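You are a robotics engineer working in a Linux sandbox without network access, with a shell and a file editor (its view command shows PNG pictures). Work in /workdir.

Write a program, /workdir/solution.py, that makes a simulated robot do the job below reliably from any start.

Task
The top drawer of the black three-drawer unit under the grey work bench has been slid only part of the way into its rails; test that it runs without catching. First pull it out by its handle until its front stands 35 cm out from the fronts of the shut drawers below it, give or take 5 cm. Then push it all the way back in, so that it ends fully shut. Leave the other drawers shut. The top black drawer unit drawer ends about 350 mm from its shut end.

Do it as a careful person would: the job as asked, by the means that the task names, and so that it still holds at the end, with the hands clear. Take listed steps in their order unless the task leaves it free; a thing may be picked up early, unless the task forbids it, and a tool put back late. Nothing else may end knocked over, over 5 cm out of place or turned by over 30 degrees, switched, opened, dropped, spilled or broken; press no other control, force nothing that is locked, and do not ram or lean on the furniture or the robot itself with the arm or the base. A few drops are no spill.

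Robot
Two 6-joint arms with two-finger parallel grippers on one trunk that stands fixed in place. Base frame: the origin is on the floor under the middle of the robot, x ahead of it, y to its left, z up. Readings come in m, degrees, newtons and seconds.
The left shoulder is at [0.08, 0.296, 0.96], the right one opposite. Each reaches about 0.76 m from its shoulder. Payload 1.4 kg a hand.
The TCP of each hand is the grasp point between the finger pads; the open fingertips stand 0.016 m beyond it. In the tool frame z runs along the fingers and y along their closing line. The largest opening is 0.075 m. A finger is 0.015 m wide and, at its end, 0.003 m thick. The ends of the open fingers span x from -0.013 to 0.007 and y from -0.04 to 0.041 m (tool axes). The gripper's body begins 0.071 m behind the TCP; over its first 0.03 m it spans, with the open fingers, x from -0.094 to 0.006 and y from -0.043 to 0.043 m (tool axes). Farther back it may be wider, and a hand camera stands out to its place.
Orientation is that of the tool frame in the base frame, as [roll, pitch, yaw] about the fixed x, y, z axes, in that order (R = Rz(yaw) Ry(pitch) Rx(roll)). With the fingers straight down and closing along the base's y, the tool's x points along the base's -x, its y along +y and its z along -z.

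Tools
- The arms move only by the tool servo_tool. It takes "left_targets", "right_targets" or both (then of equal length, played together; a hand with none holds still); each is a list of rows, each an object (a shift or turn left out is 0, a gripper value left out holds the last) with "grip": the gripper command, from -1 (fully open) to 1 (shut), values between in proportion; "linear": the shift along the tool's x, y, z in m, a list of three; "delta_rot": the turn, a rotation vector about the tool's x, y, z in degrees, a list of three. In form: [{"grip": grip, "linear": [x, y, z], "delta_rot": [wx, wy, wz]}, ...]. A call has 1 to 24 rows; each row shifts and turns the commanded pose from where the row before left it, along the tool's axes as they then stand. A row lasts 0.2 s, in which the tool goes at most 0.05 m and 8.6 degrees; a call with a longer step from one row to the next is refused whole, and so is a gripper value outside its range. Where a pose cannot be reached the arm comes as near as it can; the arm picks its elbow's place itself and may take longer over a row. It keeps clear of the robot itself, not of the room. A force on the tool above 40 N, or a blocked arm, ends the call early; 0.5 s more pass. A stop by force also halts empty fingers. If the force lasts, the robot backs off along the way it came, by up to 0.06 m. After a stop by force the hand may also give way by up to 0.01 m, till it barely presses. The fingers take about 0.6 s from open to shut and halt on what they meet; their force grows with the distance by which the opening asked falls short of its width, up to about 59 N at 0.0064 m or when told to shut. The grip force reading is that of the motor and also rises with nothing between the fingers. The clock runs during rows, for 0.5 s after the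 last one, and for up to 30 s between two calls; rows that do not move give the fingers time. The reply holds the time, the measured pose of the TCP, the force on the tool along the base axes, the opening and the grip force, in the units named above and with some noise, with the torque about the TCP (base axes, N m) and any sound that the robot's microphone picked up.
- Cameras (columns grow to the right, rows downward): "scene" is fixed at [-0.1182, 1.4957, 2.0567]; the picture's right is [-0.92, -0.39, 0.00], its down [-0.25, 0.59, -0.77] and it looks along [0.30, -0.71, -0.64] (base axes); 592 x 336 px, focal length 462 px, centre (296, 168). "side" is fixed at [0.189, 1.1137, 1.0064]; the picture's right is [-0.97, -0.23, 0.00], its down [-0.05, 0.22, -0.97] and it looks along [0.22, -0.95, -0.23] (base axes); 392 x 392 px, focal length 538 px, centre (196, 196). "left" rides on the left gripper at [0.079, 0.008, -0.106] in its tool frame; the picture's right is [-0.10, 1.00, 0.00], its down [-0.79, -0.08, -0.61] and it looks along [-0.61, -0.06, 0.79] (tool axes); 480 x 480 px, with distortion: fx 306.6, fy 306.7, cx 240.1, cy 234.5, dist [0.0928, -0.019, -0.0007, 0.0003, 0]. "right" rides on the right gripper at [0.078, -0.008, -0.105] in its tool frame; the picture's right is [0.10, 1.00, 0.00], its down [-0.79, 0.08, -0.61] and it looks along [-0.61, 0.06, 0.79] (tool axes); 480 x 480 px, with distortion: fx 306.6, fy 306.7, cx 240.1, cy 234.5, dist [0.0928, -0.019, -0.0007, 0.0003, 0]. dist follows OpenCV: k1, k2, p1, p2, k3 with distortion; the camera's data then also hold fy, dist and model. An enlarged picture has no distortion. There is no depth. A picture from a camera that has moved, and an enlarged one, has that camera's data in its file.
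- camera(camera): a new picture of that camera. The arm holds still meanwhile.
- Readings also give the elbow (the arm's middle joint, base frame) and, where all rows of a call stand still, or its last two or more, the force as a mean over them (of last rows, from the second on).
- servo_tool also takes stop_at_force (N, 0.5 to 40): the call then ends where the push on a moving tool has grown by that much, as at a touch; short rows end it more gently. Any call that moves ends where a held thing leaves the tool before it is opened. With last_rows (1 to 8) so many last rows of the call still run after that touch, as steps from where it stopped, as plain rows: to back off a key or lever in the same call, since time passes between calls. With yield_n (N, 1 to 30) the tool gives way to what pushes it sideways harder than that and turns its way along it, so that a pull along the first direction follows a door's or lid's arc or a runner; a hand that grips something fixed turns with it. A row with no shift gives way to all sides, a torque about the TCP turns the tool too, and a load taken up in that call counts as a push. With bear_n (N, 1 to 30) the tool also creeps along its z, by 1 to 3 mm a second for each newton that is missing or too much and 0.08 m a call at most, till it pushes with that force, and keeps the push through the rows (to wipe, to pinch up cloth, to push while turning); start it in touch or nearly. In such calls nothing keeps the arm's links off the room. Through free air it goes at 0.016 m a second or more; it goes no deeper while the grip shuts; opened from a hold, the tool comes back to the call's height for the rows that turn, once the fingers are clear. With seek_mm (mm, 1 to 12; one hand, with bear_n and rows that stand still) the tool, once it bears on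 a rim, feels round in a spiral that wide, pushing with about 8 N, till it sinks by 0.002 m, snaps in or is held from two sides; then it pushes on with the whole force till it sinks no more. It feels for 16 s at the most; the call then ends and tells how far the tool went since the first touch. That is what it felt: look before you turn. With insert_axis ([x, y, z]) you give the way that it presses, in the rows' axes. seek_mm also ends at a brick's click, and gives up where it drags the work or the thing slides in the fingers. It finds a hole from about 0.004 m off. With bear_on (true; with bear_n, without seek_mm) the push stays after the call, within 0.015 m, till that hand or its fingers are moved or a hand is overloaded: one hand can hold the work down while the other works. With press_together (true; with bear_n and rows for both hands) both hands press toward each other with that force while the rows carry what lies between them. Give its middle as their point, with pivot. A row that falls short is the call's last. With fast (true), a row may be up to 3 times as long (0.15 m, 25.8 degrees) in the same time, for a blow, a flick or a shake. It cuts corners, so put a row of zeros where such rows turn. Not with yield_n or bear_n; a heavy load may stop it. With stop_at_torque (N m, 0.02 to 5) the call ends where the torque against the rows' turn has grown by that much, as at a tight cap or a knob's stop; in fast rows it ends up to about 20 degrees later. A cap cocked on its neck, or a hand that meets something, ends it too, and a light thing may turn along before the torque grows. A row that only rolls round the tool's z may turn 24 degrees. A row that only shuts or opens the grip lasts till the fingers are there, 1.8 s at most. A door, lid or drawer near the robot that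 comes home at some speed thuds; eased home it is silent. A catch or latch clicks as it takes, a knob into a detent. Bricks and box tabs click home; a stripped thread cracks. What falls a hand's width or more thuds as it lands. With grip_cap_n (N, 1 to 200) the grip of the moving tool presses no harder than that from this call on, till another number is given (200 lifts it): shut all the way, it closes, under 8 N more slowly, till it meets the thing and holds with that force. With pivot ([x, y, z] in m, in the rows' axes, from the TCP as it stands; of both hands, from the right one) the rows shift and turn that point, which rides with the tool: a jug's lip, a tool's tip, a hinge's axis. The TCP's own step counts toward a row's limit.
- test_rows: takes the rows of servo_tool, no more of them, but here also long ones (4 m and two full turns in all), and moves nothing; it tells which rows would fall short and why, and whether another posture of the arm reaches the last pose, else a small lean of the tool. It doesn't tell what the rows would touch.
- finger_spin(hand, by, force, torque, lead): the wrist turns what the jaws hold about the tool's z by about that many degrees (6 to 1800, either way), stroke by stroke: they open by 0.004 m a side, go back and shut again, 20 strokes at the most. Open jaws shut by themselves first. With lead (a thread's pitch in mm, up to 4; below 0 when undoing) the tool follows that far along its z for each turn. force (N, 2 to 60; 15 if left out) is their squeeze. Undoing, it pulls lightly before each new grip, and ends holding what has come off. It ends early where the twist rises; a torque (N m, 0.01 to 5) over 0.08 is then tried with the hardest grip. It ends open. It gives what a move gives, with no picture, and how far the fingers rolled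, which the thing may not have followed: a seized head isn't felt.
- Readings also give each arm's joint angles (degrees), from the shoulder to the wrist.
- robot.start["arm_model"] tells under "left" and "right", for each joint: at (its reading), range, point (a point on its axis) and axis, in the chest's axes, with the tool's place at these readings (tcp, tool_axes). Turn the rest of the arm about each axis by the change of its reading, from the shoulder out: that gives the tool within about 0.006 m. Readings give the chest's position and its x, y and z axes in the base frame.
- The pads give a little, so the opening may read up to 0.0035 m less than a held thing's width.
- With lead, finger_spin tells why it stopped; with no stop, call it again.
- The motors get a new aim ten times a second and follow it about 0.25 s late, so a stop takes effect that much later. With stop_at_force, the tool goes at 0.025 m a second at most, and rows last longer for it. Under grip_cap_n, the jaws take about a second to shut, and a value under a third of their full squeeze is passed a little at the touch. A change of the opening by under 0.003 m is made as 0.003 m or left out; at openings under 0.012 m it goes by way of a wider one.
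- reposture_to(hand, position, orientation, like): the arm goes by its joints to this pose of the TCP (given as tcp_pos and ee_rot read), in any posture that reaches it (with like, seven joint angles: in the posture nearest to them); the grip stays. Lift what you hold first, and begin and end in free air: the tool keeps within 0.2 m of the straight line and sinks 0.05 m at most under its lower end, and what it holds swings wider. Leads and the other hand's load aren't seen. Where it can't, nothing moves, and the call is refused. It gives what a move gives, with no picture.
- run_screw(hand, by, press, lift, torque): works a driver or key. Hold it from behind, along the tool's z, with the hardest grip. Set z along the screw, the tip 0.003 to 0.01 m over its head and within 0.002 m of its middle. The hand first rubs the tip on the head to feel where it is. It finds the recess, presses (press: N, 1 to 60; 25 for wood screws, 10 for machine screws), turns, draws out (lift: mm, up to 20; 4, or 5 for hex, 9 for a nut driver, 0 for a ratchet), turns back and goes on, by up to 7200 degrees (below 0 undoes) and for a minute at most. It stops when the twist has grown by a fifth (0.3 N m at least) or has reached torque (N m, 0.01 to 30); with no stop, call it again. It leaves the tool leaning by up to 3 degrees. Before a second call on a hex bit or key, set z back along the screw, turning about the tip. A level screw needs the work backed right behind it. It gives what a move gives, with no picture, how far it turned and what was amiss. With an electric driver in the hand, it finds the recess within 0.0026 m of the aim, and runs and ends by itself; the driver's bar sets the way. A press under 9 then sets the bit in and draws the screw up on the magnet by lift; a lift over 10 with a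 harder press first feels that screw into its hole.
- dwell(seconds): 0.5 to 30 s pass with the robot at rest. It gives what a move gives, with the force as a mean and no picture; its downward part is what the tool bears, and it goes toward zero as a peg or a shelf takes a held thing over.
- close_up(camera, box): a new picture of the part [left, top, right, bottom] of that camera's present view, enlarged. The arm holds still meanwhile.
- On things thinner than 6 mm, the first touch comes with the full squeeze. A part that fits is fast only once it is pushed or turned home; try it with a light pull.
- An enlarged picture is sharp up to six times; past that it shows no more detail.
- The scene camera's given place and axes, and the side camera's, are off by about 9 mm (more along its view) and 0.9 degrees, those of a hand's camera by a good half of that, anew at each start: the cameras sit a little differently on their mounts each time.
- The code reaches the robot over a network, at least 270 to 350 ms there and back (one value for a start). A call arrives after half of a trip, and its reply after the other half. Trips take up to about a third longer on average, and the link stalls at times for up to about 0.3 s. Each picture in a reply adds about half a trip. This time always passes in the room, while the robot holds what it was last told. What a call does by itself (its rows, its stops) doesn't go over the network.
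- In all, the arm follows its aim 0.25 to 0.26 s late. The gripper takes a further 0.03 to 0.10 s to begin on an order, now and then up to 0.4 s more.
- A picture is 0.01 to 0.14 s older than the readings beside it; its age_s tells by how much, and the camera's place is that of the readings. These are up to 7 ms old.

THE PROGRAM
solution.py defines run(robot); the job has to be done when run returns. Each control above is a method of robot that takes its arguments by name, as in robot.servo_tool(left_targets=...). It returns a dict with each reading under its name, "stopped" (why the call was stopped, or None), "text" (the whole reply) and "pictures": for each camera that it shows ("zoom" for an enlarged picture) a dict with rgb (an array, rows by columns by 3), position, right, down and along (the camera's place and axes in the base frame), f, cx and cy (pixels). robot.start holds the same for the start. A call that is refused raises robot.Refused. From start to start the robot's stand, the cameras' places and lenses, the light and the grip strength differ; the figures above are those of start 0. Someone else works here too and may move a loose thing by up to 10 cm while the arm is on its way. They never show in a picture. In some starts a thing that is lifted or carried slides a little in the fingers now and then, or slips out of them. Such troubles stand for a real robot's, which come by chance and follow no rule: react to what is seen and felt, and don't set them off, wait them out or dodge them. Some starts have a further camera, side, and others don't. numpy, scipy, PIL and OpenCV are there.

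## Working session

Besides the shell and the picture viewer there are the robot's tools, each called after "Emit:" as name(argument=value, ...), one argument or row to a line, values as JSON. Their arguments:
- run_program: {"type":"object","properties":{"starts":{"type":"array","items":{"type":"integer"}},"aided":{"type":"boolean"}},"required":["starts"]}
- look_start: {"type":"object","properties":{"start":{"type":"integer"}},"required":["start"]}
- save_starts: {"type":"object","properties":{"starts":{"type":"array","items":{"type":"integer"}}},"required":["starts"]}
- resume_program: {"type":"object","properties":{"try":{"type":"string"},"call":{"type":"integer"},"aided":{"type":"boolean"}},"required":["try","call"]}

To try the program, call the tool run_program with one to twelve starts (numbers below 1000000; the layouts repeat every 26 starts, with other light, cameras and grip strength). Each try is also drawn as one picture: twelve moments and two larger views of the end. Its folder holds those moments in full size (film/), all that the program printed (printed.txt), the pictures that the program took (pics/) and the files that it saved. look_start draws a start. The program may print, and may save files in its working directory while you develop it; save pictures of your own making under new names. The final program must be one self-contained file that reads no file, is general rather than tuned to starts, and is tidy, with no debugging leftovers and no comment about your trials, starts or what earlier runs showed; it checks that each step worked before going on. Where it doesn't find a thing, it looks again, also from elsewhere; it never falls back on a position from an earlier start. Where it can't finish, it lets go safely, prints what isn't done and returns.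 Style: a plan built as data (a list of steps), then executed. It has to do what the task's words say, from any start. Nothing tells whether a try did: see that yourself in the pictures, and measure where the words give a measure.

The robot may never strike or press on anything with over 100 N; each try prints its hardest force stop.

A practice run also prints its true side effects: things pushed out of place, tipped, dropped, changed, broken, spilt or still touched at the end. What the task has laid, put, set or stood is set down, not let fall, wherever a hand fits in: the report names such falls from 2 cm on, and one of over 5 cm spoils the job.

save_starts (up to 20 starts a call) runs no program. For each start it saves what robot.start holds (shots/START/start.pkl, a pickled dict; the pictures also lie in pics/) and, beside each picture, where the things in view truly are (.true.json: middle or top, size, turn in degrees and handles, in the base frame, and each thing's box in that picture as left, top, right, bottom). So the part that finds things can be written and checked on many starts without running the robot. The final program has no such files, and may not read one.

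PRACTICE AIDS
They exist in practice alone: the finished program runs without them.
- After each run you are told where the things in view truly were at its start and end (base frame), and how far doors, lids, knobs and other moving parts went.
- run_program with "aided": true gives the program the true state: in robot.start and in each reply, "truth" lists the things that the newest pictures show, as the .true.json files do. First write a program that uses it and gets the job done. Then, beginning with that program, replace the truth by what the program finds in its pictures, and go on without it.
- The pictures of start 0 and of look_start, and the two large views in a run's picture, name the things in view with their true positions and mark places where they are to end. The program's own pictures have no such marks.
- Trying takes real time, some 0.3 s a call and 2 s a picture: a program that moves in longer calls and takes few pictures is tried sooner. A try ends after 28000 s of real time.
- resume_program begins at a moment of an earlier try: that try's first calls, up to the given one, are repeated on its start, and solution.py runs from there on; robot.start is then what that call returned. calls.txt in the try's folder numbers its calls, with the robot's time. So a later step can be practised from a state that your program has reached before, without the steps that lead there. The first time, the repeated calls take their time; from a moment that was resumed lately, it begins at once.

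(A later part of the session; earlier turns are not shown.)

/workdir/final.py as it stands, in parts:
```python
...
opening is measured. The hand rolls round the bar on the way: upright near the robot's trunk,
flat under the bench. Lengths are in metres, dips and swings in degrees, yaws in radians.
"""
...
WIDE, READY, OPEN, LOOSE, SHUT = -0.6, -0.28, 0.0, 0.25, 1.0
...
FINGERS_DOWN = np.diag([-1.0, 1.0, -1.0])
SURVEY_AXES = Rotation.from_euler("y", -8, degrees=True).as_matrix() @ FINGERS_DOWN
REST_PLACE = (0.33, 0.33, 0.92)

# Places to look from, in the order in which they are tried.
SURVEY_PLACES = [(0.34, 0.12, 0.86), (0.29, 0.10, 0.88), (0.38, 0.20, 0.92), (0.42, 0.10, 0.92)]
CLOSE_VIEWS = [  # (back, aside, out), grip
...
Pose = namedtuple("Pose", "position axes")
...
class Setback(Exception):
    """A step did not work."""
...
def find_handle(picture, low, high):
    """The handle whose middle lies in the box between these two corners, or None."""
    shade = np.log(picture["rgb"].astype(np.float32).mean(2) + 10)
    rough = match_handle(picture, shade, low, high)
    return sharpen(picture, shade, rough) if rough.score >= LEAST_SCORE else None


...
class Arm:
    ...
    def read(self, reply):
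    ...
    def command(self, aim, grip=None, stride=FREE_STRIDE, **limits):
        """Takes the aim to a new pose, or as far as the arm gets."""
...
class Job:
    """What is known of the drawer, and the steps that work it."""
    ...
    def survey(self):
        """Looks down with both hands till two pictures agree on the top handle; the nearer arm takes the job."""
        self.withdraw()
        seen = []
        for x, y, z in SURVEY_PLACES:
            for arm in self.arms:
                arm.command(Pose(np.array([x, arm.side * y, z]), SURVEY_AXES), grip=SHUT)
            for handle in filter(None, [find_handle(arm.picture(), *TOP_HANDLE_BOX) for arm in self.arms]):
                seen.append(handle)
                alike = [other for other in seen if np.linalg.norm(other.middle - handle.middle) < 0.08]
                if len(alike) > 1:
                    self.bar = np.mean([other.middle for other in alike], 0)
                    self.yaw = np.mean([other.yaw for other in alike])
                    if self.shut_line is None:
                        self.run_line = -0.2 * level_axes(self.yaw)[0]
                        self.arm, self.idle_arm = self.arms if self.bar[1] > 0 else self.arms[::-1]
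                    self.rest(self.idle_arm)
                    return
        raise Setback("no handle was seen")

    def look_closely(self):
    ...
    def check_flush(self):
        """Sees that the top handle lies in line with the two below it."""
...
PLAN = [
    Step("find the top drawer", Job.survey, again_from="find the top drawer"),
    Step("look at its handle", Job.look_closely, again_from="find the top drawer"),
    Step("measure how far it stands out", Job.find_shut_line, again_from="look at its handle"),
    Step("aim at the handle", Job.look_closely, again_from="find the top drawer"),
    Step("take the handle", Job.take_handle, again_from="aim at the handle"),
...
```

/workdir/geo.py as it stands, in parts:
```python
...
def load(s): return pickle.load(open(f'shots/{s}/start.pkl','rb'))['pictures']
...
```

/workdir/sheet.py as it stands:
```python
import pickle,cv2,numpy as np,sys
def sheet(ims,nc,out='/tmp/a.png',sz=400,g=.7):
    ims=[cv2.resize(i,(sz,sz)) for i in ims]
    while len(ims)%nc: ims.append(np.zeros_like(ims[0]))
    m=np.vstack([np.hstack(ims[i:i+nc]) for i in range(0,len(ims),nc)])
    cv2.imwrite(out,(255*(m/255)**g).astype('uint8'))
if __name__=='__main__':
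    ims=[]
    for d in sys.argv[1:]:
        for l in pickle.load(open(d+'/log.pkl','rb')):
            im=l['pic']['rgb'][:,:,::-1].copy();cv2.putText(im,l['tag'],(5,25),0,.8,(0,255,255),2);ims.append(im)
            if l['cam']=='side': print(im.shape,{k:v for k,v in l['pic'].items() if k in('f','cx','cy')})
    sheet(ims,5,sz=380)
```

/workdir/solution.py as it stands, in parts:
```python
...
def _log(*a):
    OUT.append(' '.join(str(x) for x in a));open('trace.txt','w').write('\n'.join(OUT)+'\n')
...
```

Emit:
run_program(
  starts=[102,5,110,100,117,118],
)

```text
start 102: the program ran to its end; ended at 274 s after 198 calls; force stops 0; side effects: none; picture: runs/016_start102/film.png
truly, at the start (base frame, m): top black drawer unit drawer middle [0.614, -0.03, 0.571], slid to 0.2 (shut 0.0, open 0.485); masking tape middle [0.578, -0.08, 0.565], turned -90.0 degrees
truly, at the end (base frame, m): top black drawer unit drawer middle [0.814, -0.03, 0.571], slid to 0.0 (shut 0.0, open 0.485)
truly, parts that move: top black drawer unit drawer slides from 0 (shut) to 485 (open) mm: 200 at the start, -0 to 330 on the way, 0 at the end; middle black drawer unit drawer slides from 0 (shut) to 485 (open) mm: 0 at the start, 0 to 0 on the way, 0 at the end
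Could not find the top drawer: no handle was seen.
Could not find the top drawer: no handle was seen.
The top drawer stands 20.1 cm out.
Pulled out to 33.3 cm.
Could not push it shut: test far.
Could not push it shut: test mid.
Could not aim at the handle: test look.
The top handle is in line with the lower ones to 2 mm.
Could not see that the drawer is shut: test flush.
The top handle is in line with the lower ones to 1 mm.
Could not check how far it ran: the drawer had stood 25.7 cm out.
Pulled out to 32.6 cm.
The top handle is in line with the lower ones to 2 mm.
The drawer ran 33.4 cm to its stop; it took about 9 N at most.
Done: the top drawer ran out and back in, and is shut.

start 5: the program ran to its end; ended at 307 s after 209 calls; force stops 0; side effects: none; picture: runs/016_start5/film.png
truly, at the start (base frame, m): top black drawer unit drawer middle [0.614, -0.03, 0.571], slid to 0.2 (shut 0.0, open 0.485); masking tape middle [0.578, -0.08, 0.565], turned -90.0 degrees
truly, at the end (base frame, m): top black drawer unit drawer middle [0.814, -0.03, 0.571], slid to 0.0006 (shut 0.0, open 0.485)
truly, parts that move: top black drawer unit drawer slides from 0 (shut) to 485 (open) mm: 200 at the start, 0.2 to 330.4 on the way, 0.6 at the end; trigger turns from 0 (shut) to 20 (open) degrees: -0 at the start, -0 to -0 on the way, -0 at the end; middle black drawer unit drawer slides from 0 (shut) to 485 (open) mm: 0 at the start, 0 to 0 on the way, 0 at the end
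Could not find the top drawer: no handle was seen.
Could not find the top drawer: no handle was seen.
The top drawer stands 20.8 cm out.
Pulled out to 34.1 cm.
Could not push it shut: test far.
Could not take the handle: the fingers met something on their way to the handle.
Could not push it shut: test mid.
Could not aim at the handle: test look.
The top handle is in line with the lower ones to 2 mm.
Could not see that the drawer is shut: test flush.
The top handle is in line with the lower ones to 2 mm.
Could not check how far it ran: the drawer had stood 25.8 cm out.
Could not take the handle: the handle is not between the fingers.
Pulled out to 34.3 cm.
The top handle is in line with the lower ones to 1 mm.
The drawer ran 32.9 cm to its stop; it took about 14 N at most.
Done: the top drawer ran out and back in, and is shut.

start 110: the program ran to its end; ended at 268 s after 184 calls; force stops 1, the hardest at 40 N; side effects: none; picture: runs/016_start110/film.png
truly, at the start (base frame, m): top black drawer unit drawer middle [0.714, 0.02, 0.571], slid to 0.2 (shut 0.0, open 0.485); masking tape middle [0.678, -0.03, 0.565], turned -90.0 degrees
truly, at the end (base frame, m): top black drawer unit drawer middle [0.914, 0.02, 0.571], slid to 0.0003 (shut 0.0, open 0.485)
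truly, parts that move: top black drawer unit drawer slides from 0 (shut) to 485 (open) mm: 200 at the start, -0 to 360.3 on the way, 0.3 at the end; middle black drawer unit drawer slides from 0 (shut) to 485 (open) mm: 0 at the start, 0 to 0 on the way, 0 at the end
The top drawer stands 19.1 cm out.
Pulled out to 35.1 cm.
Could not push it shut: test far.
Could not push it shut: test mid.
Could not aim at the handle: test look.
The top handle is in line with the lower ones to 2 mm.
Could not see that the drawer is shut: test flush.
The top handle is in line with the lower ones to 2 mm.
Could not check how far it ran: the drawer had stood 27.1 cm out.
Pulled out to 35.0 cm.
The top handle is in line with the lower ones to 1 mm.
The drawer ran 34.8 cm to its stop; it took about 12 N at most.
Done: the top drawer ran out and back in, and is shut.

start 100: the program ran to its end; ended at 294 s after 210 calls; force stops 0; side effects: none; picture: runs/016_start100/film.png
truly, at the start (base frame, m): top black drawer unit drawer middle [0.664, 0.02, 0.571], slid to 0.2 (shut 0.0, open 0.485); masking tape middle [0.628, -0.03, 0.565], turned -90.0 degrees
truly, at the end (base frame, m): top black drawer unit drawer middle [0.864, 0.02, 0.571], slid to 0.0 (shut 0.0, open 0.485)
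truly, parts that move: top black drawer unit drawer slides from 0 (shut) to 485 (open) mm: 200 at the start, -0 to 357.1 on the way, 0 at the end; middle black drawer unit drawer slides from 0 (shut) to 485 (open) mm: 0 at the start, 0 to 0 on the way, 0 at the end
The top drawer stands 18.9 cm out.
Pulled out to 34.5 cm.
Could not push it shut: test far.
Could not push it shut: test mid.
Could not aim at the handle: test look.
The top handle is in line with the lower ones to 2 mm.
Could not see that the drawer is shut: test flush.
The top handle is in line with the lower ones to 8 mm.
Could not check how far it ran: the drawer had stood 27.7 cm out.
Could not pull the drawer out to 35 cm: the drawer did not run on from 0 cm out.
Pulled out to 34.9 cm.
The top handle is in line with the lower ones to 3 mm.
The drawer ran 34.4 cm to its stop; it took about 9 N at most.
Done: the top drawer ran out and back in, and is shut.

start 117: the program ran to its end; ended at 316 s after 221 calls; force stops 0; side effects: none; picture: runs/016_start117/film.png
truly, at the start (base frame, m): top black drawer unit drawer middle [0.714, -0.03, 0.571], slid to 0.2 (shut 0.0, open 0.485); masking tape middle [0.678, -0.08, 0.565], turned -90.0 degrees
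truly, at the end (base frame, m): top black drawer unit drawer middle [0.914, -0.03, 0.571], slid to 0.0 (shut 0.0, open 0.485)
truly, parts that move: top black drawer unit drawer slides from 0 (shut) to 485 (open) mm: 200 at the start, -0 to 351.1 on the way, 0 at the end; middle black drawer unit drawer slides from 0 (shut) to 485 (open) mm: 0 at the start, 0 to 0 on the way, 0 at the end
The top drawer stands 20.4 cm out.
Pulled out to 34.8 cm.
Could not push it shut: test far.
Could not push it shut: test mid.
Could not aim at the handle: test look.
The top handle is in line with the lower ones to 3 mm.
Could not see that the drawer is shut: test flush.
The top handle is in line with the lower ones to 1 mm.
Could not check how far it ran: the drawer had stood 26.1 cm out.
Could not pull the drawer out to 35 cm: the drawer did not run on from 0 cm out.
Pulled out to 35.2 cm.
The top handle is in line with the lower ones to 4 mm.
The drawer ran 36.4 cm to its stop; it took about 8 N at most.
Done: the top drawer ran out and back in, and is shut.

start 118: the program ran to its end; ended at 273 s after 193 calls; force stops 0; side effects: none; picture: runs/016_start118/film.png
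truly, at the start (base frame, m): top black drawer unit drawer middle [0.664, 0.02, 0.571], slid to 0.2 (shut 0.0, open 0.485); masking tape middle [0.628, -0.03, 0.565], turned -90.0 degrees
truly, at the end (base frame, m): top black drawer unit drawer middle [0.864, 0.02, 0.571], slid to 0.0001 (shut 0.0, open 0.485)
truly, parts that move: top black drawer unit drawer slides from 0 (shut) to 485 (open) mm: 200 at the start, 0 to 344.1 on the way, 0.1 at the end; middle black drawer unit drawer slides from 0 (shut) to 485 (open) mm: 0 at the start, 0 to 0 on the way, 0 at the end
The top drawer stands 20.4 cm out.
Pulled out to 34.4 cm.
Could not push it shut: test far.
Could not push it shut: test mid.
Could not aim at the handle: test look.
The top handle is in line with the lower ones to 3 mm.
Could not see that the drawer is shut: test flush.
The top handle is in line with the lower ones to 1 mm.
Could not check how far it ran: the drawer had stood 25.2 cm out.
Pulled out to 34.3 cm.
The top handle is in line with the lower ones to 3 mm.
The drawer ran 34.8 cm to its stop; it took about 8 N at most.
Done: the top drawer ran out and back in, and is shut.
```

```bash
cd /workdir && cat > /tmp/e.py <<'E'
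import pickle,cv2,sys,numpy as np
sys.path.insert(0,'/workdir')
import final as F
from sheet import sheet
ims=[]
for s in (102,5,110,100,117,118):
    L=pickle.load(open(f'runs/016_start{s}/log.pkl','rb'))
    F.LEAST_SCORE=0.01
    r=[F.find_handle(l['pic'],*F.TOP_HANDLE_BOX) for l in L[:8]]
    print(s,[h and (h.middle.round(2).tolist(),round(h.score,2)) for h in r])
    if s in(102,110): ims+=[l['pic']['rgb'][:,:,::-1].copy() for l in L[:8]]
sheet(ims,4,sz=330)
E
python3 /tmp/e.py; head -30 runs/016_start110/trace.txt | cut -c1-300
```

```text
102 [([0.38, -0.05, 0.61], 0.67), ([0.35, -0.02, 0.6], 0.68), ([0.38, -0.05, 0.61], 0.73), ([0.35, -0.02, 0.6], 0.75), ([0.6, 0.07, 0.69], 0.1), ([0.36, -0.03, 0.6], 0.26), ([0.39, -0.05, 0.6], 0.4), ([0.41, -0.13, 0.64], 0.09)]
5 [([0.35, -0.04, 0.6], 0.66), ([0.37, -0.01, 0.61], 0.68), ([0.34, -0.04, 0.59], 0.73), ([0.37, -0.01, 0.61], 0.76), ([0.68, -0.11, 0.56], 0.18), ([0.39, -0.02, 0.6], 0.66), ([0.49, 0.21, 0.67], 0.16), ([0.6, 0.2, 0.66], 0.15)]
110 [([0.46, 0.04, 0.58], 0.76), ([0.46, 0.0, 0.57], 0.76), ([0.46, 0.05, 0.58], 0.75), ([0.46, -0.0, 0.57], 0.77), ([0.45, 0.03, 0.57], 0.73), ([0.46, 0.0, 0.57], 0.74), ([0.45, 0.04, 0.58], 0.71), ([0.46, 0.0, 0.57], 0.71)]
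100 [([0.4, 0.02, 0.59], 0.72), ([0.4, 0.03, 0.6], 0.76), ([0.4, 0.03, 0.58], 0.76), ([0.4, 0.03, 0.6], 0.79), ([0.4, 0.02, 0.6], 0.65), ([0.52, -0.05, 0.5], 0.14), ([0.39, 0.02, 0.59], 0.6), ([0.4, 0.03, 0.6], 0.68)]
117 [([0.45, -0.04, 0.6], 0.75), ([0.48, -0.02, 0.6], 0.75), ([0.45, -0.03, 0.6], 0.76), ([0.48, -0.02, 0.6], 0.74), ([0.46, -0.04, 0.61], 0.66), ([0.49, -0.03, 0.6], 0.72), ([0.46, -0.04, 0.6], 0.69), ([0.48, -0.02, 0.59], 0.7)]
118 [([0.42, 0.01, 0.6], 0.7), ([0.4, 0.02, 0.59], 0.75), ([0.42, 0.01, 0.6], 0.73), ([0.4, 0.03, 0.59], 0.77), ([0.43, 0.02, 0.59], 0.65), ([0.5, -0.11, 0.53], 0.16), ([0.42, 0.01, 0.59], 0.6), ([0.4, 0.02, 0.59], 0.68)]
attempt/survey 2.0 l [0.3419 0.1187 0.859 ] err [ 2. -1. -1.] [ 0.   0.2 -0.1] dip 90 F [ 3.  -2.  -1.5] w 0.0 [ 31  21   0 107  45  94  31] 
attempt/survey 3.3 r [ 0.3398 -0.1192  0.8573] err [-0.  1. -3.] [-0.1  0.6  0.3] dip 71 F [ 7.1  2.8 -0.6] w 0.0 [ 31  21   0 107  45  94  30] 
  SEEN (array([0.4604, 0.042 , 0.576 ]), 0.0, 0.76)
  SEEN (array([0.4608, 0.0021, 0.5707]), 1.7, 0.76)
attempt/survey 6.5 l [0.2921 0.0983 0.8802] err [ 2. -2.  0.] [-0.2  0.  -0.1] dip 147 F [ 3.6 -3.8 -0.5] w 0.0 [ 38  13   0 112  48  95  38] 
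attempt/survey 7.8 r [ 0.2922 -0.0986  0.8781] err [ 2.  1. -2.] [0.4 0.  0.3] dip 147 F [ 4.1  1.7 -0.6] w 0.0 [ 38  13   0 113  48  95  38] 
  SEEN (array([0.4621, 0.0483, 0.5779]), -0.5, 0.75)
  SEEN (array([ 0.4625, -0.0011,  0.571 ]), 2.1, 0.77)
attempt/survey 11.5 l [0.3789 0.2007 0.9215] err [-1.  1.  1.] [ 0.2 -0.4  0.3] dip -59 F [-5.9  1.2 -2. ] w 0.0 [16 16  0 98 57 93 17] 
attempt/survey 13.4 r [ 0.3779 -0.2001  0.9207] err [-2. -0.  1.] [-0.3 -0.5 -0.1] dip -26 F [-5.3 -0.5 -1.4] w 0.0 [17 16  0 99 57 93 16] 
  SEEN (array([0.4529, 0.0346, 0.5721]), 0.9, 0.73)
  SEEN (array([0.456 , 0.0029, 0.5657]), 1.2, 0.74)
attempt/survey 16.7 l [0.4194 0.1012 0.9229] err [-1.  1.  3.] [-0.3 -0.2 -0.1] dip 154 F [-7.1  4.5 -2.2] w 0.0 [28 34  0 73 66 94 27] 
attempt/survey 18.4 r [ 0.4183 -0.1022  0.9239] err [-2. -2.  4.] [ 0.3 -0.2  0.1] dip 154 F [-8.3 -4.9 -2.2] w 0.0 [28 33  0 73 66 94 27] 
  SEEN (array([0.4533, 0.0408, 0.5821]), 0.7, 0.71)
  SEEN (array([0.4576, 0.0001, 0.5735]), 1.0, 0.71)
rest/travel 22.7 r [ 0.3328 -0.3279  0.9135] err [ 1. -0. -3.] [-0.3 -0.2 -0.3] dip -34 F [ 4.6 -0.4  0.8] w 0.0381 [ -5  12   0 107  61  91  -4] 
pictures_from/travel 26.5 l [0.3612 0.0401 0.6553] err [ 0. -3.  4.] [-0.5 -0.   0.5] dip 72 F [-3.7  5.4  4.9] w 0.0 [ 53  66   0  88  25 112 -34] 
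  SEEN (array([0.4682, 0.0297, 0.5898]), -1.2, 0.76)
pictures_from/travel 29.1 l [0.4372 0.0517 0.6642] err [ 0. -1.  5.] [-0.4 -0.6  0.6] dip 71 F [-6.1  5.9  4.1] w 0.0601 [ 45  70   0  75  31 112 -43] 
  SEEN (array([0.4653, 0.0273, 0.588 ]), 0.5, 0.7)
pictures_from/travel 31.4 l [0.3915 0.0515 0.6465] err [-2.  6. -7.] [ 1.   0.6 -0.1] dip 73 F [ 3.6 -4.4 -4.7] w 0.0 [ 49  70   0  82  28 111 -39] 
  SEEN (array([0.4673, 0.026 , 0.5893]), -0.0, 0.71)
pictures_from/travel 34.0 l [0.3367 0.0238 0.7041] err [-1.  1. -4.] [ 0.3  0.3 -0.3] dip 72 F [ 3.3 -4.5 -3.6] w 0.0 [ 57  57   0  91  32 111 -30] 
  SEEN (array([0.4677, 0.0339, 0.5925]), -0.9, 0.78)
pictures_from/travel 37.2 l [0.3841 0.0607 0.5589] err [ 0. -1.  2.] [ 0.1 -0.1  0.3] dip 72 F [-2.7  3.7  4.6] w 0.0 [ 49  83   0  79  15 112 -40] 
  SEEN (array([0.6583, 0.0511, 0.1723]), -0.5, 0.73)
pictures_from/travel 39.8 l [0.3809 0.0967 0.5857] err [-2.  3. -5.] [0.5 0.  0.2] dip 72 F [ 2.5 -3.2 -4.9] w 0.0 [ 46  74   0  93   9 111 -44] 
  SEEN (array([0.6575, 0.0509, 0.1682]), -0.3, 0.73)
pictures_from/travel 42.5 l [0.373  0.0381 0.5315] err [ 3. -1.  4.] [-0.2 -0.4 -0.2] dip 72 F [-3.   5.7  6.4] w 0.0 [ 52  90   0  70  17 111 -38] 
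```

View /tmp/a.png

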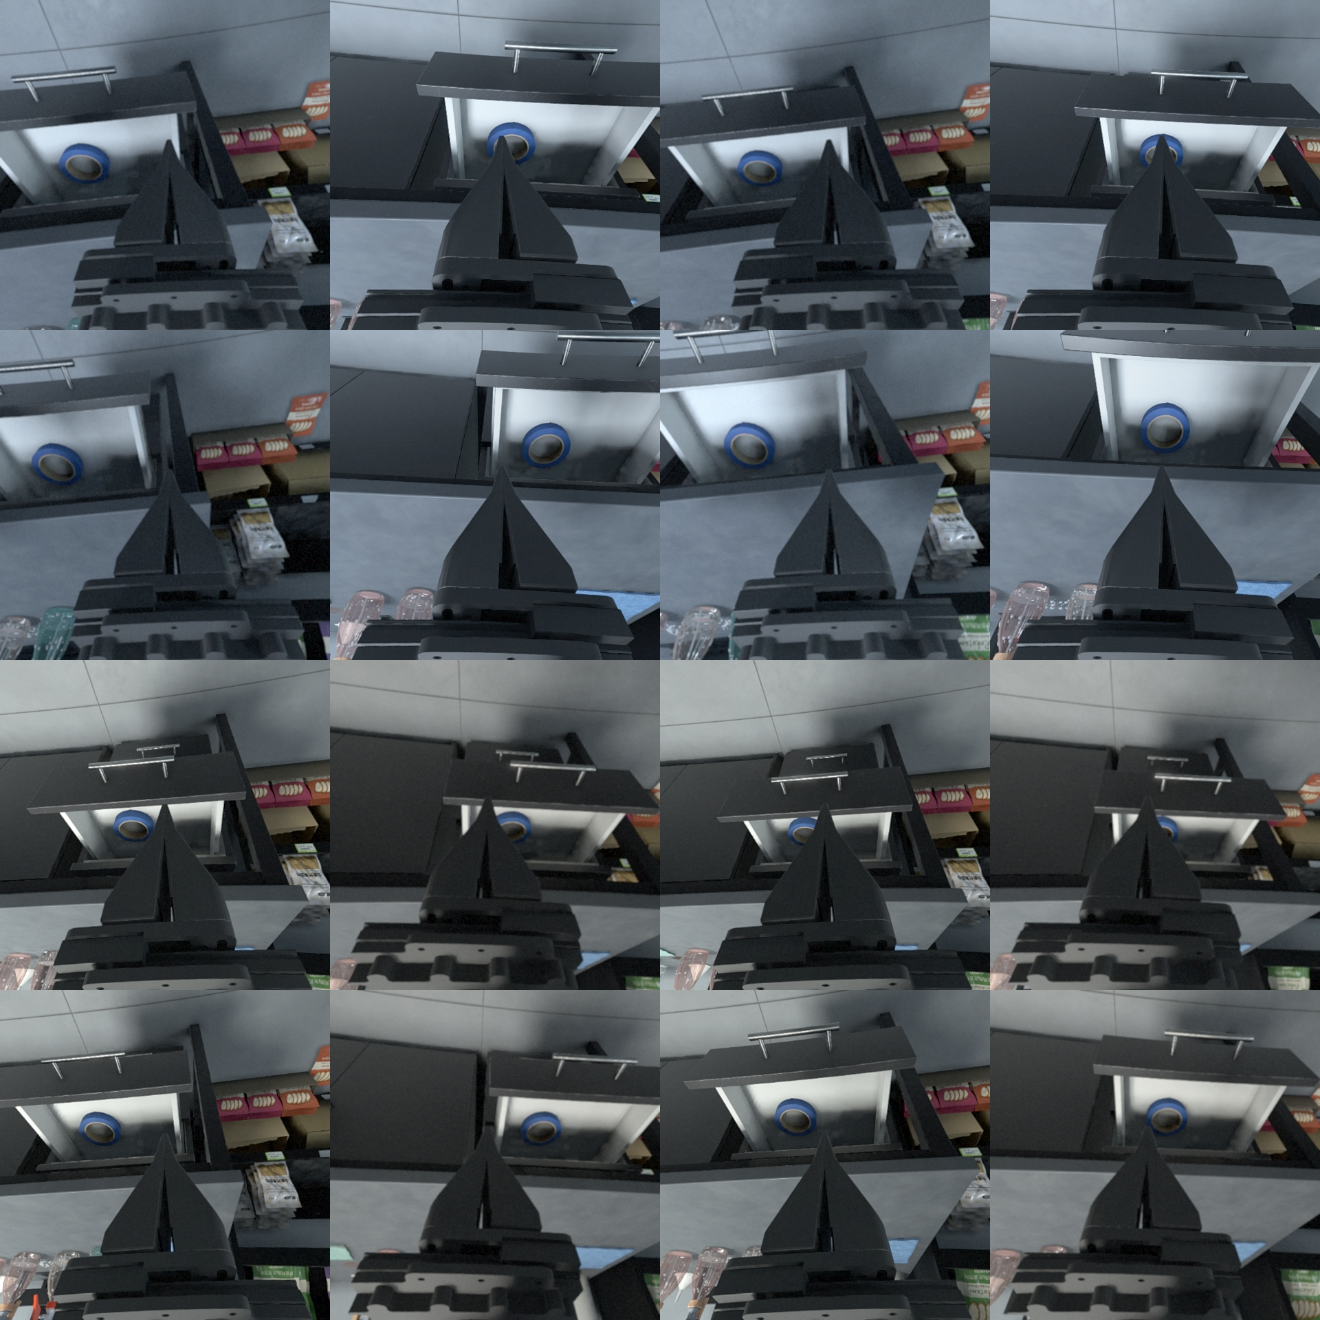

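```bash
cd /workdir && sed -i 's/(0.38, 0.20, 0.92), (0.42, 0.10, 0.92)\]/(0.25, 0.12, 0.86), (0.32, 0.15, 0.93)]/' final.py && grep -n "^SURVEY_PLACES" final.py && cat > faults2.txt <<'E'

# ---- practice: blind the first survey pictures; survey again with the drawer out and with it shut
DONE=set()
def once(k):
    if k in DONE: return False
    DONE.add(k);_log('# FAULT',k);return True
_sl=Job.slide
def _s2(j,d,*a):
    if d<0 and once('far'): raise Setback('test far')
    return _sl(j,d,*a)
Job.slide=_s2
def _f2(j):
    Job.check_flush(j)
    if once('flush'): raise Setback('test flush')
PLAN[8]=PLAN[8]._replace(action=_f2)
def _l2(j):
    if 'far' in DONE and once('look'): raise Setback('test look')
    if 'flush' in DONE and once('look2'): raise Setback('test look2')
    Job.look_closely(j)
PLAN[3]=PLAN[3]._replace(action=_l2)
_fh=find_handle;N=[0]
def find_handle(p,lo,hi):
    N[0]+=1;h=_fh(p,lo,hi)
    return None if N[0]<=6 else h
E
cat final.py dbg.txt faults2.txt > solution.py; python3 -c "import solution"
```

```text
43:SURVEY_PLACES = [(0.34, 0.12, 0.86), (0.29, 0.10, 0.88), (0.25, 0.12, 0.86), (0.32, 0.15, 0.93)]
```

Emit:
run_program(
  starts=[102,110,118],
)

```text
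start 102: the program ran to its end; ended at 161 s after 134 calls; force stops 0; side effects: none; picture: runs/017_start102/film.png
truly, at the start (base frame, m): top black drawer unit drawer middle [0.614, -0.03, 0.571], slid to 0.2 (shut 0.0, open 0.485); masking tape middle [0.578, -0.08, 0.565], turned -90.0 degrees
truly, at the end (base frame, m): top black drawer unit drawer middle [0.483, -0.03, 0.571], slid to 0.3311 (shut 0.0, open 0.485); masking tape middle [0.447, -0.08, 0.565], turned -90.0 degrees
truly, parts that move: top black drawer unit drawer slides from 0 (shut) to 485 (open) mm: 200 at the start, 200 to 331.1 on the way, 331.1 at the end
The top drawer stands 20.0 cm out.
Pulled out to 33.3 cm.
Could not push it shut: test far.
Could not aim at the handle: test look.
Could not find the top drawer: no handle was seen.
Could not find the top drawer: no handle was seen.
Could not find the top drawer: no handle was seen.
Could not find the top drawer: no handle was seen.
Could not find the top drawer: no handle was seen.
Not done: find the top drawer; look at its handle; measure how far it stands out; aim at the handle; take the handle; pull the drawer out to 35 cm; push it shut; let go of the handle; see that the drawer is shut; check how far it ran; bring the hand clear.

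start 110: the program ran to its end; ended at 195 s after 134 calls; force stops 0; side effects: none; picture: runs/017_start110/film.png
truly, at the start (base frame, m): top black drawer unit drawer middle [0.714, 0.02, 0.571], slid to 0.2 (shut 0.0, open 0.485); masking tape middle [0.678, -0.03, 0.565], turned -90.0 degrees
truly, at the end (base frame, m): top black drawer unit drawer middle [0.914, 0.02, 0.571], slid to 0.0001 (shut 0.0, open 0.485)
truly, parts that move: top black drawer unit drawer slides from 0 (shut) to 485 (open) mm: 200 at the start, -0 to 361.1 on the way, 0.1 at the end; middle black drawer unit drawer slides from 0 (shut) to 485 (open) mm: 0 at the start, 0 to 0 on the way, 0 at the end
The top drawer stands 19.1 cm out.
Pulled out to 35.2 cm.
Could not push it shut: test far.
Could not aim at the handle: test look.
The top handle is in line with the lower ones to 1 mm.
Could not see that the drawer is shut: test flush.
Could not aim at the handle: test look2.
The top handle is in line with the lower ones to 6 mm.
The drawer ran 36.3 cm to its stop; it took about 8 N at most.
Done: the top drawer ran out and back in, and is shut.

start 118: the program ran to its end; ended at 189 s after 134 calls; force stops 0; side effects: none; picture: runs/017_start118/film.png
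truly, at the start (base frame, m): top black drawer unit drawer middle [0.664, 0.02, 0.571], slid to 0.2 (shut 0.0, open 0.485); masking tape middle [0.628, -0.03, 0.565], turned -90.0 degrees
truly, at the end (base frame, m): top black drawer unit drawer middle [0.864, 0.02, 0.571], slid to 0.0001 (shut 0.0, open 0.485)
truly, parts that move: top black drawer unit drawer slides from 0 (shut) to 485 (open) mm: 200 at the start, -0 to 333.6 on the way, 0.1 at the end; middle black drawer unit drawer slides from 0 (shut) to 485 (open) mm: 0 at the start, 0 to 0 on the way, 0 at the end
The top drawer stands 20.8 cm out.
Pulled out to 34.7 cm.
Could not push it shut: test far.
Could not aim at the handle: test look.
The top handle is in line with the lower ones to 2 mm.
Could not see that the drawer is shut: test flush.
Could not aim at the handle: test look2.
The top handle is in line with the lower ones to 3 mm.
The drawer ran 33.1 cm to its stop; it took about 7 N at most.
Done: the top drawer ran out and back in, and is shut.
```

```bash
cd /workdir && python3 - <<'E'
s=open('final.py').read()
def rep(a,b):
    global s
    assert s.count(a)==1,(s.count(a),a)
    s=s.replace(a,b)
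rep('''SURVEY_AXES = Rotation.from_euler("y", -8, degrees=True).as_matrix() @ FINGERS_DOWN\n''','')
rep("SURVEY_PLACES = [(0.34, 0.12, 0.86), (0.29, 0.10, 0.88), (0.25, 0.12, 0.86), (0.32, 0.15, 0.93)]",
"""SURVEY_VIEWS = [  # x, y, z, tilt toward the robot
    (0.34, 0.12, 0.86, -8), (0.29, 0.10, 0.88, -8), (0.26, 0.11, 0.85, 12), (0.28, 0.13, 0.90, 12)]""")
rep("""        for x, y, z in SURVEY_PLACES:
            for arm in self.arms:
                arm.command(Pose(np.array([x, arm.side * y, z]), SURVEY_AXES), grip=SHUT)
""","""        for x, y, z, tilt in SURVEY_VIEWS:
            axes = Rotation.from_euler("y", tilt, degrees=True).as_matrix() @ FINGERS_DOWN
            for arm in self.arms:
                arm.command(Pose(np.array([x, arm.side * y, z]), axes), grip=SHUT)
""")
rep("dips and swings in degrees, yaws in radians","yaws in radians, other angles in degrees")
open('final.py','w').write(s)
E
cat final.py dbg.txt faults2.txt > solution.py; python3 -c "import solution"
```

```text
(no output)
```

Emit:
run_program(
  starts=[102,114,110],
)

```text
start 102: the program ran to its end; ended at 181 s after 133 calls; force stops 0; side effects: none; picture: runs/018_start102/film.png
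truly, at the start (base frame, m): top black drawer unit drawer middle [0.614, -0.03, 0.571], slid to 0.2 (shut 0.0, open 0.485); masking tape middle [0.578, -0.08, 0.565], turned -90.0 degrees
truly, at the end (base frame, m): top black drawer unit drawer middle [0.814, -0.03, 0.571], slid to 0.0007 (shut 0.0, open 0.485)
truly, parts that move: top black drawer unit drawer slides from 0 (shut) to 485 (open) mm: 200 at the start, -0 to 331.2 on the way, 0.7 at the end; middle black drawer unit drawer slides from 0 (shut) to 485 (open) mm: 0 at the start, 0 to 0 on the way, 0 at the end
The top drawer stands 20.2 cm out.
Pulled out to 33.6 cm.
Could not push it shut: test far.
Could not aim at the handle: test look.
The top handle is in line with the lower ones to 2 mm.
Could not see that the drawer is shut: test flush.
Could not aim at the handle: test look2.
The top handle is in line with the lower ones to 2 mm.
The drawer ran 34.1 cm to its stop; it took about 9 N at most.
Done: the top drawer ran out and back in, and is shut.

start 114: the program ran to its end; ended at 208 s after 149 calls; force stops 0; side effects: none; picture: runs/018_start114/film.png
truly, at the start (base frame, m): top black drawer unit drawer middle [0.614, -0.03, 0.571], slid to 0.2 (shut 0.0, open 0.485); masking tape middle [0.578, -0.08, 0.565], turned -90.0 degrees
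truly, at the end (base frame, m): top black drawer unit drawer middle [0.814, -0.03, 0.571], slid to -0.0 (shut 0.0, open 0.485)
truly, parts that move: top black drawer unit drawer slides from 0 (shut) to 485 (open) mm: 200 at the start, -0 to 336.3 on the way, -0 at the end; middle black drawer unit drawer slides from 0 (shut) to 485 (open) mm: 0 at the start, 0 to 0 on the way, 0 at the end
The top drawer stands 19.6 cm out.
Pulled out to 33.7 cm.
Could not push it shut: test far.
Could not aim at the handle: test look.
The top handle is in line with the lower ones to 5 mm.
Could not see that the drawer is shut: test flush.
Could not aim at the handle: test look2.
The top handle is in line with the lower ones to 4 mm.
The drawer ran 34.2 cm to its stop; it took about 7 N at most.
Done: the top drawer ran out and back in, and is shut.

start 110: the program ran to its end; ended at 187 s after 133 calls; force stops 0; side effects: none; picture: runs/018_start110/film.png
truly, at the start (base frame, m): top black drawer unit drawer middle [0.714, 0.02, 0.571], slid to 0.2 (shut 0.0, open 0.485); masking tape middle [0.678, -0.03, 0.565], turned -90.0 degrees
truly, at the end (base frame, m): top black drawer unit drawer middle [0.914, 0.02, 0.571], slid to 0.0001 (shut 0.0, open 0.485)
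truly, parts that move: top black drawer unit drawer slides from 0 (shut) to 485 (open) mm: 200 at the start, -0 to 360 on the way, 0.1 at the end; middle black drawer unit drawer slides from 0 (shut) to 485 (open) mm: 0 at the start, 0 to 0 on the way, 0 at the end
Could not find the top drawer: no handle was seen.
The top drawer stands 19.0 cm out.
Pulled out to 35.0 cm.
Could not push it shut: test far.
Could not aim at the handle: test look.
The top handle is in line with the lower ones to 1 mm.
Could not see that the drawer is shut: test flush.
Could not aim at the handle: test look2.
Could not find the top drawer: no handle was seen.
Could not find the top drawer: no handle was seen.
Not done: find the top drawer; look at its handle; measure how far it stands out; aim at the handle; take the handle; pull the drawer out to 35 cm; push it shut; let go of the handle; see that the drawer is shut; check how far it ran; bring the hand clear.
```

```bash
cd /workdir && awk '/FAULT look2/{f=1} f' runs/017_start110/trace.txt | head -18 | cut -c1-90; awk '/FAULT look2/{f=1} f' runs/018_start110/trace.txt | head -18 | cut -c1-90; for s in 102 114; do awk '/FAULT look/{f=1} f' runs/018_start$s/trace.txt | head -18 | cut -c1-90; done
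```

```text
# FAULT look2
rest/travel 141.3 l [0.3359 0.3245 0.9275] err [ 2.  0. -4.] [ 0.3  0.8 -0.5] dip -18 F [ 
attempt/survey 143.8 l [0.3366 0.1221 0.8626] err [-3.  2.  3.] [ 0.1  0.7 -0.4] dip 76 F 
attempt/survey 146.3 r [ 0.3364 -0.1223  0.8618] err [-4. -2.  2.] [-0.1 -0.1 -0. ] dip -8
  SEEN None
  SEEN (array([0.6607, 0.0016, 0.5653]), 3.1, 0.55)
attempt/survey 149.2 l [0.292  0.0992 0.8802] err [ 2. -1.  0.] [-0.2  0.3 -0.4] dip 115 F
attempt/survey 150.4 r [ 0.2908 -0.1001  0.8798] err [ 1. -0. -0.] [ 0.2 -0.4  0.1] dip 14
  SEEN None
  SEEN None
attempt/survey 153.2 l [0.2509 0.1205 0.8603] err [1. 1. 0.] [ 0.2  0.8 -0.4] dip 62 F [ 4
attempt/survey 154.5 r [ 0.2499 -0.1205  0.8606] err [-0. -1.  1.] [-0.3  0.3  0.3] dip 41
  SEEN None
  SEEN None
attempt/survey 157.7 l [0.3207 0.1519 0.9306] err [1. 2. 1.] [0.3 0.  0. ] dip -8 F [-1.9 
attempt/survey 159.3 r [ 0.3159 -0.15    0.9318] err [-4.  0.  2.] [-0.5 -0.5  0. ] dip 3 
  SEEN (array([0.7093, 0.0305, 0.5082]), -0.9, 0.45)
  SEEN (array([ 0.6563, -0.0026,  0.5652]), 2.2, 0.6)
# FAULT look2
rest/travel 144.1 l [0.3324 0.3242 0.9272] err [-4. -1. -6.] [ 1.3 -0.3 -1.1] dip -26 F [-
attempt/survey 146.7 l [0.3352 0.1214 0.8569] err [-5.  1. -3.] [ 1.  -0.6 -1. ] dip 44 F 
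attempt/survey 149.1 r [ 0.3358 -0.1232  0.8605] err [-4. -3.  1.] [-0.   0.6  0.1] dip 90
  SEEN None
  SEEN (array([0.6656, 0.0049, 0.5606]), 3.4, 0.61)
attempt/survey 151.9 l [0.2889 0.0972 0.8725] err [-1. -3. -7.] [ 0.8 -0.8 -1. ] dip 51 F 
attempt/survey 153.2 r [ 0.2911 -0.0987  0.8771] err [ 1.  1. -3.] [0.3 0.3 0.1] dip 155 F
  SEEN None
  SEEN None
attempt/survey 156.2 l [0.2559 0.1115 0.8462] err [-4.  2. -4.] [ 1.  -1.2 -0.7] dip 35 F 
attempt/survey 157.7 r [ 0.257  -0.1108  0.8501] err [-3. -1.  0.] [-0.2 -0.4 -0.2] dip -3
  SEEN None
  SEEN None
attempt/survey 160.5 l [0.2739 0.1296 0.892 ] err [-6. -0. -8.] [ 1.1 -0.2 -0.6] dip 30 F 
attempt/survey 161.8 r [ 0.276  -0.1281  0.8941] err [-4.  2. -6.] [-0.2  0.6 -0.4] dip -6
  SEEN None
  SEEN None
# FAULT look
rest/travel 62.6 r [ 0.3281 -0.3297  0.9202] err [-2. -0. -3.] [-0.1  0.5  0.2] dip 59 F [
attempt/survey 65.3 l [0.336  0.1219 0.8611] err [-4.  2.  1.] [-0.1  0.5 -0.1] dip 131 F 
attempt/survey 67.7 r [ 0.3381 -0.1223  0.8614] err [-2. -2.  1.] [0.2 0.5 0.3] dip 121 F 
  SEEN None
  SEEN None
attempt/survey 70.2 l [0.2911 0.0989 0.8798] err [ 1. -1. -0.] [-0.2  0.5 -0. ] dip 172 F 
attempt/survey 71.4 r [ 0.293  -0.0973  0.8795] err [ 3.  3. -1.] [0.4 0.4 0.3] dip 147 F 
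  SEEN None
  SEEN None
attempt/survey 74.2 l [0.2598 0.1098 0.8518] err [-0. -0.  2.] [-0.  -0.5 -0.2] dip 90 F [
attempt/survey 75.7 r [ 0.2594 -0.1089  0.8512] err [-1.  1.  1.] [-0.1 -0.6  0.1] dip 51 
  SEEN None
  SEEN (array([ 0.2205, -0.0216,  0.6   ]), 2.7, 0.6)
attempt/survey 78.3 l [0.278  0.1286 0.8946] err [-2. -1. -5.] [ 0.3  0.8 -0.1] dip 13 F [
attempt/survey 79.5 r [ 0.2776 -0.1283  0.8969] err [-2.  2. -3.] [-0.1  0.8 -0.1] dip -39
  SEEN None
  SEEN (array([ 0.2213, -0.0226,  0.5996]), 2.7, 0.63)
# FAULT look
rest/travel 67.9 r [ 0.3277 -0.331   0.9219] err [-1. -3. -3.] [-0.2  0.3  0.4] dip 98 F [
attempt/survey 70.3 l [0.3391 0.1213 0.8616] err [-1.  1.  2.] [-0.1  0.2 -0.4] dip 103 F 
attempt/survey 72.9 r [ 0.3385 -0.1236  0.8624] err [-2. -4.  2.] [0.3 0.6 0.1] dip 155 F 
  SEEN None
  SEEN None
attempt/survey 75.7 l [0.2935 0.0977 0.877 ] err [ 4. -2. -3.] [-0.3  0.1 -0.3] dip 131 F 
attempt/survey 77.0 r [ 0.2933 -0.1011  0.8791] err [ 3. -1. -1.] [0.6 0.3 0.2] dip 163 F 
  SEEN None
  SEEN None
attempt/survey 80.2 l [0.2618 0.1098 0.8509] err [ 2. -0.  1.] [-0.2 -0.6 -0.2] dip 141 F 
attempt/survey 81.8 r [ 0.261  -0.111   0.8512] err [ 1. -1.  1.] [-0.1 -0.4  0. ] dip 12 
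  SEEN None
  SEEN (array([ 0.214 , -0.0484,  0.5871]), 0.5, 0.57)
attempt/survey 84.8 l [0.2808 0.1278 0.8951] err [ 1. -2. -5.] [ 0.2  0.7 -0. ] dip 13 F [
attempt/survey 86.0 r [ 0.2771 -0.1279  0.8952] err [-3.  2. -5.] [-0.2  0.8 -0.2] dip -39
  SEEN None
  SEEN (array([ 0.2112, -0.0489,  0.5866]), 0.5, 0.54)
```

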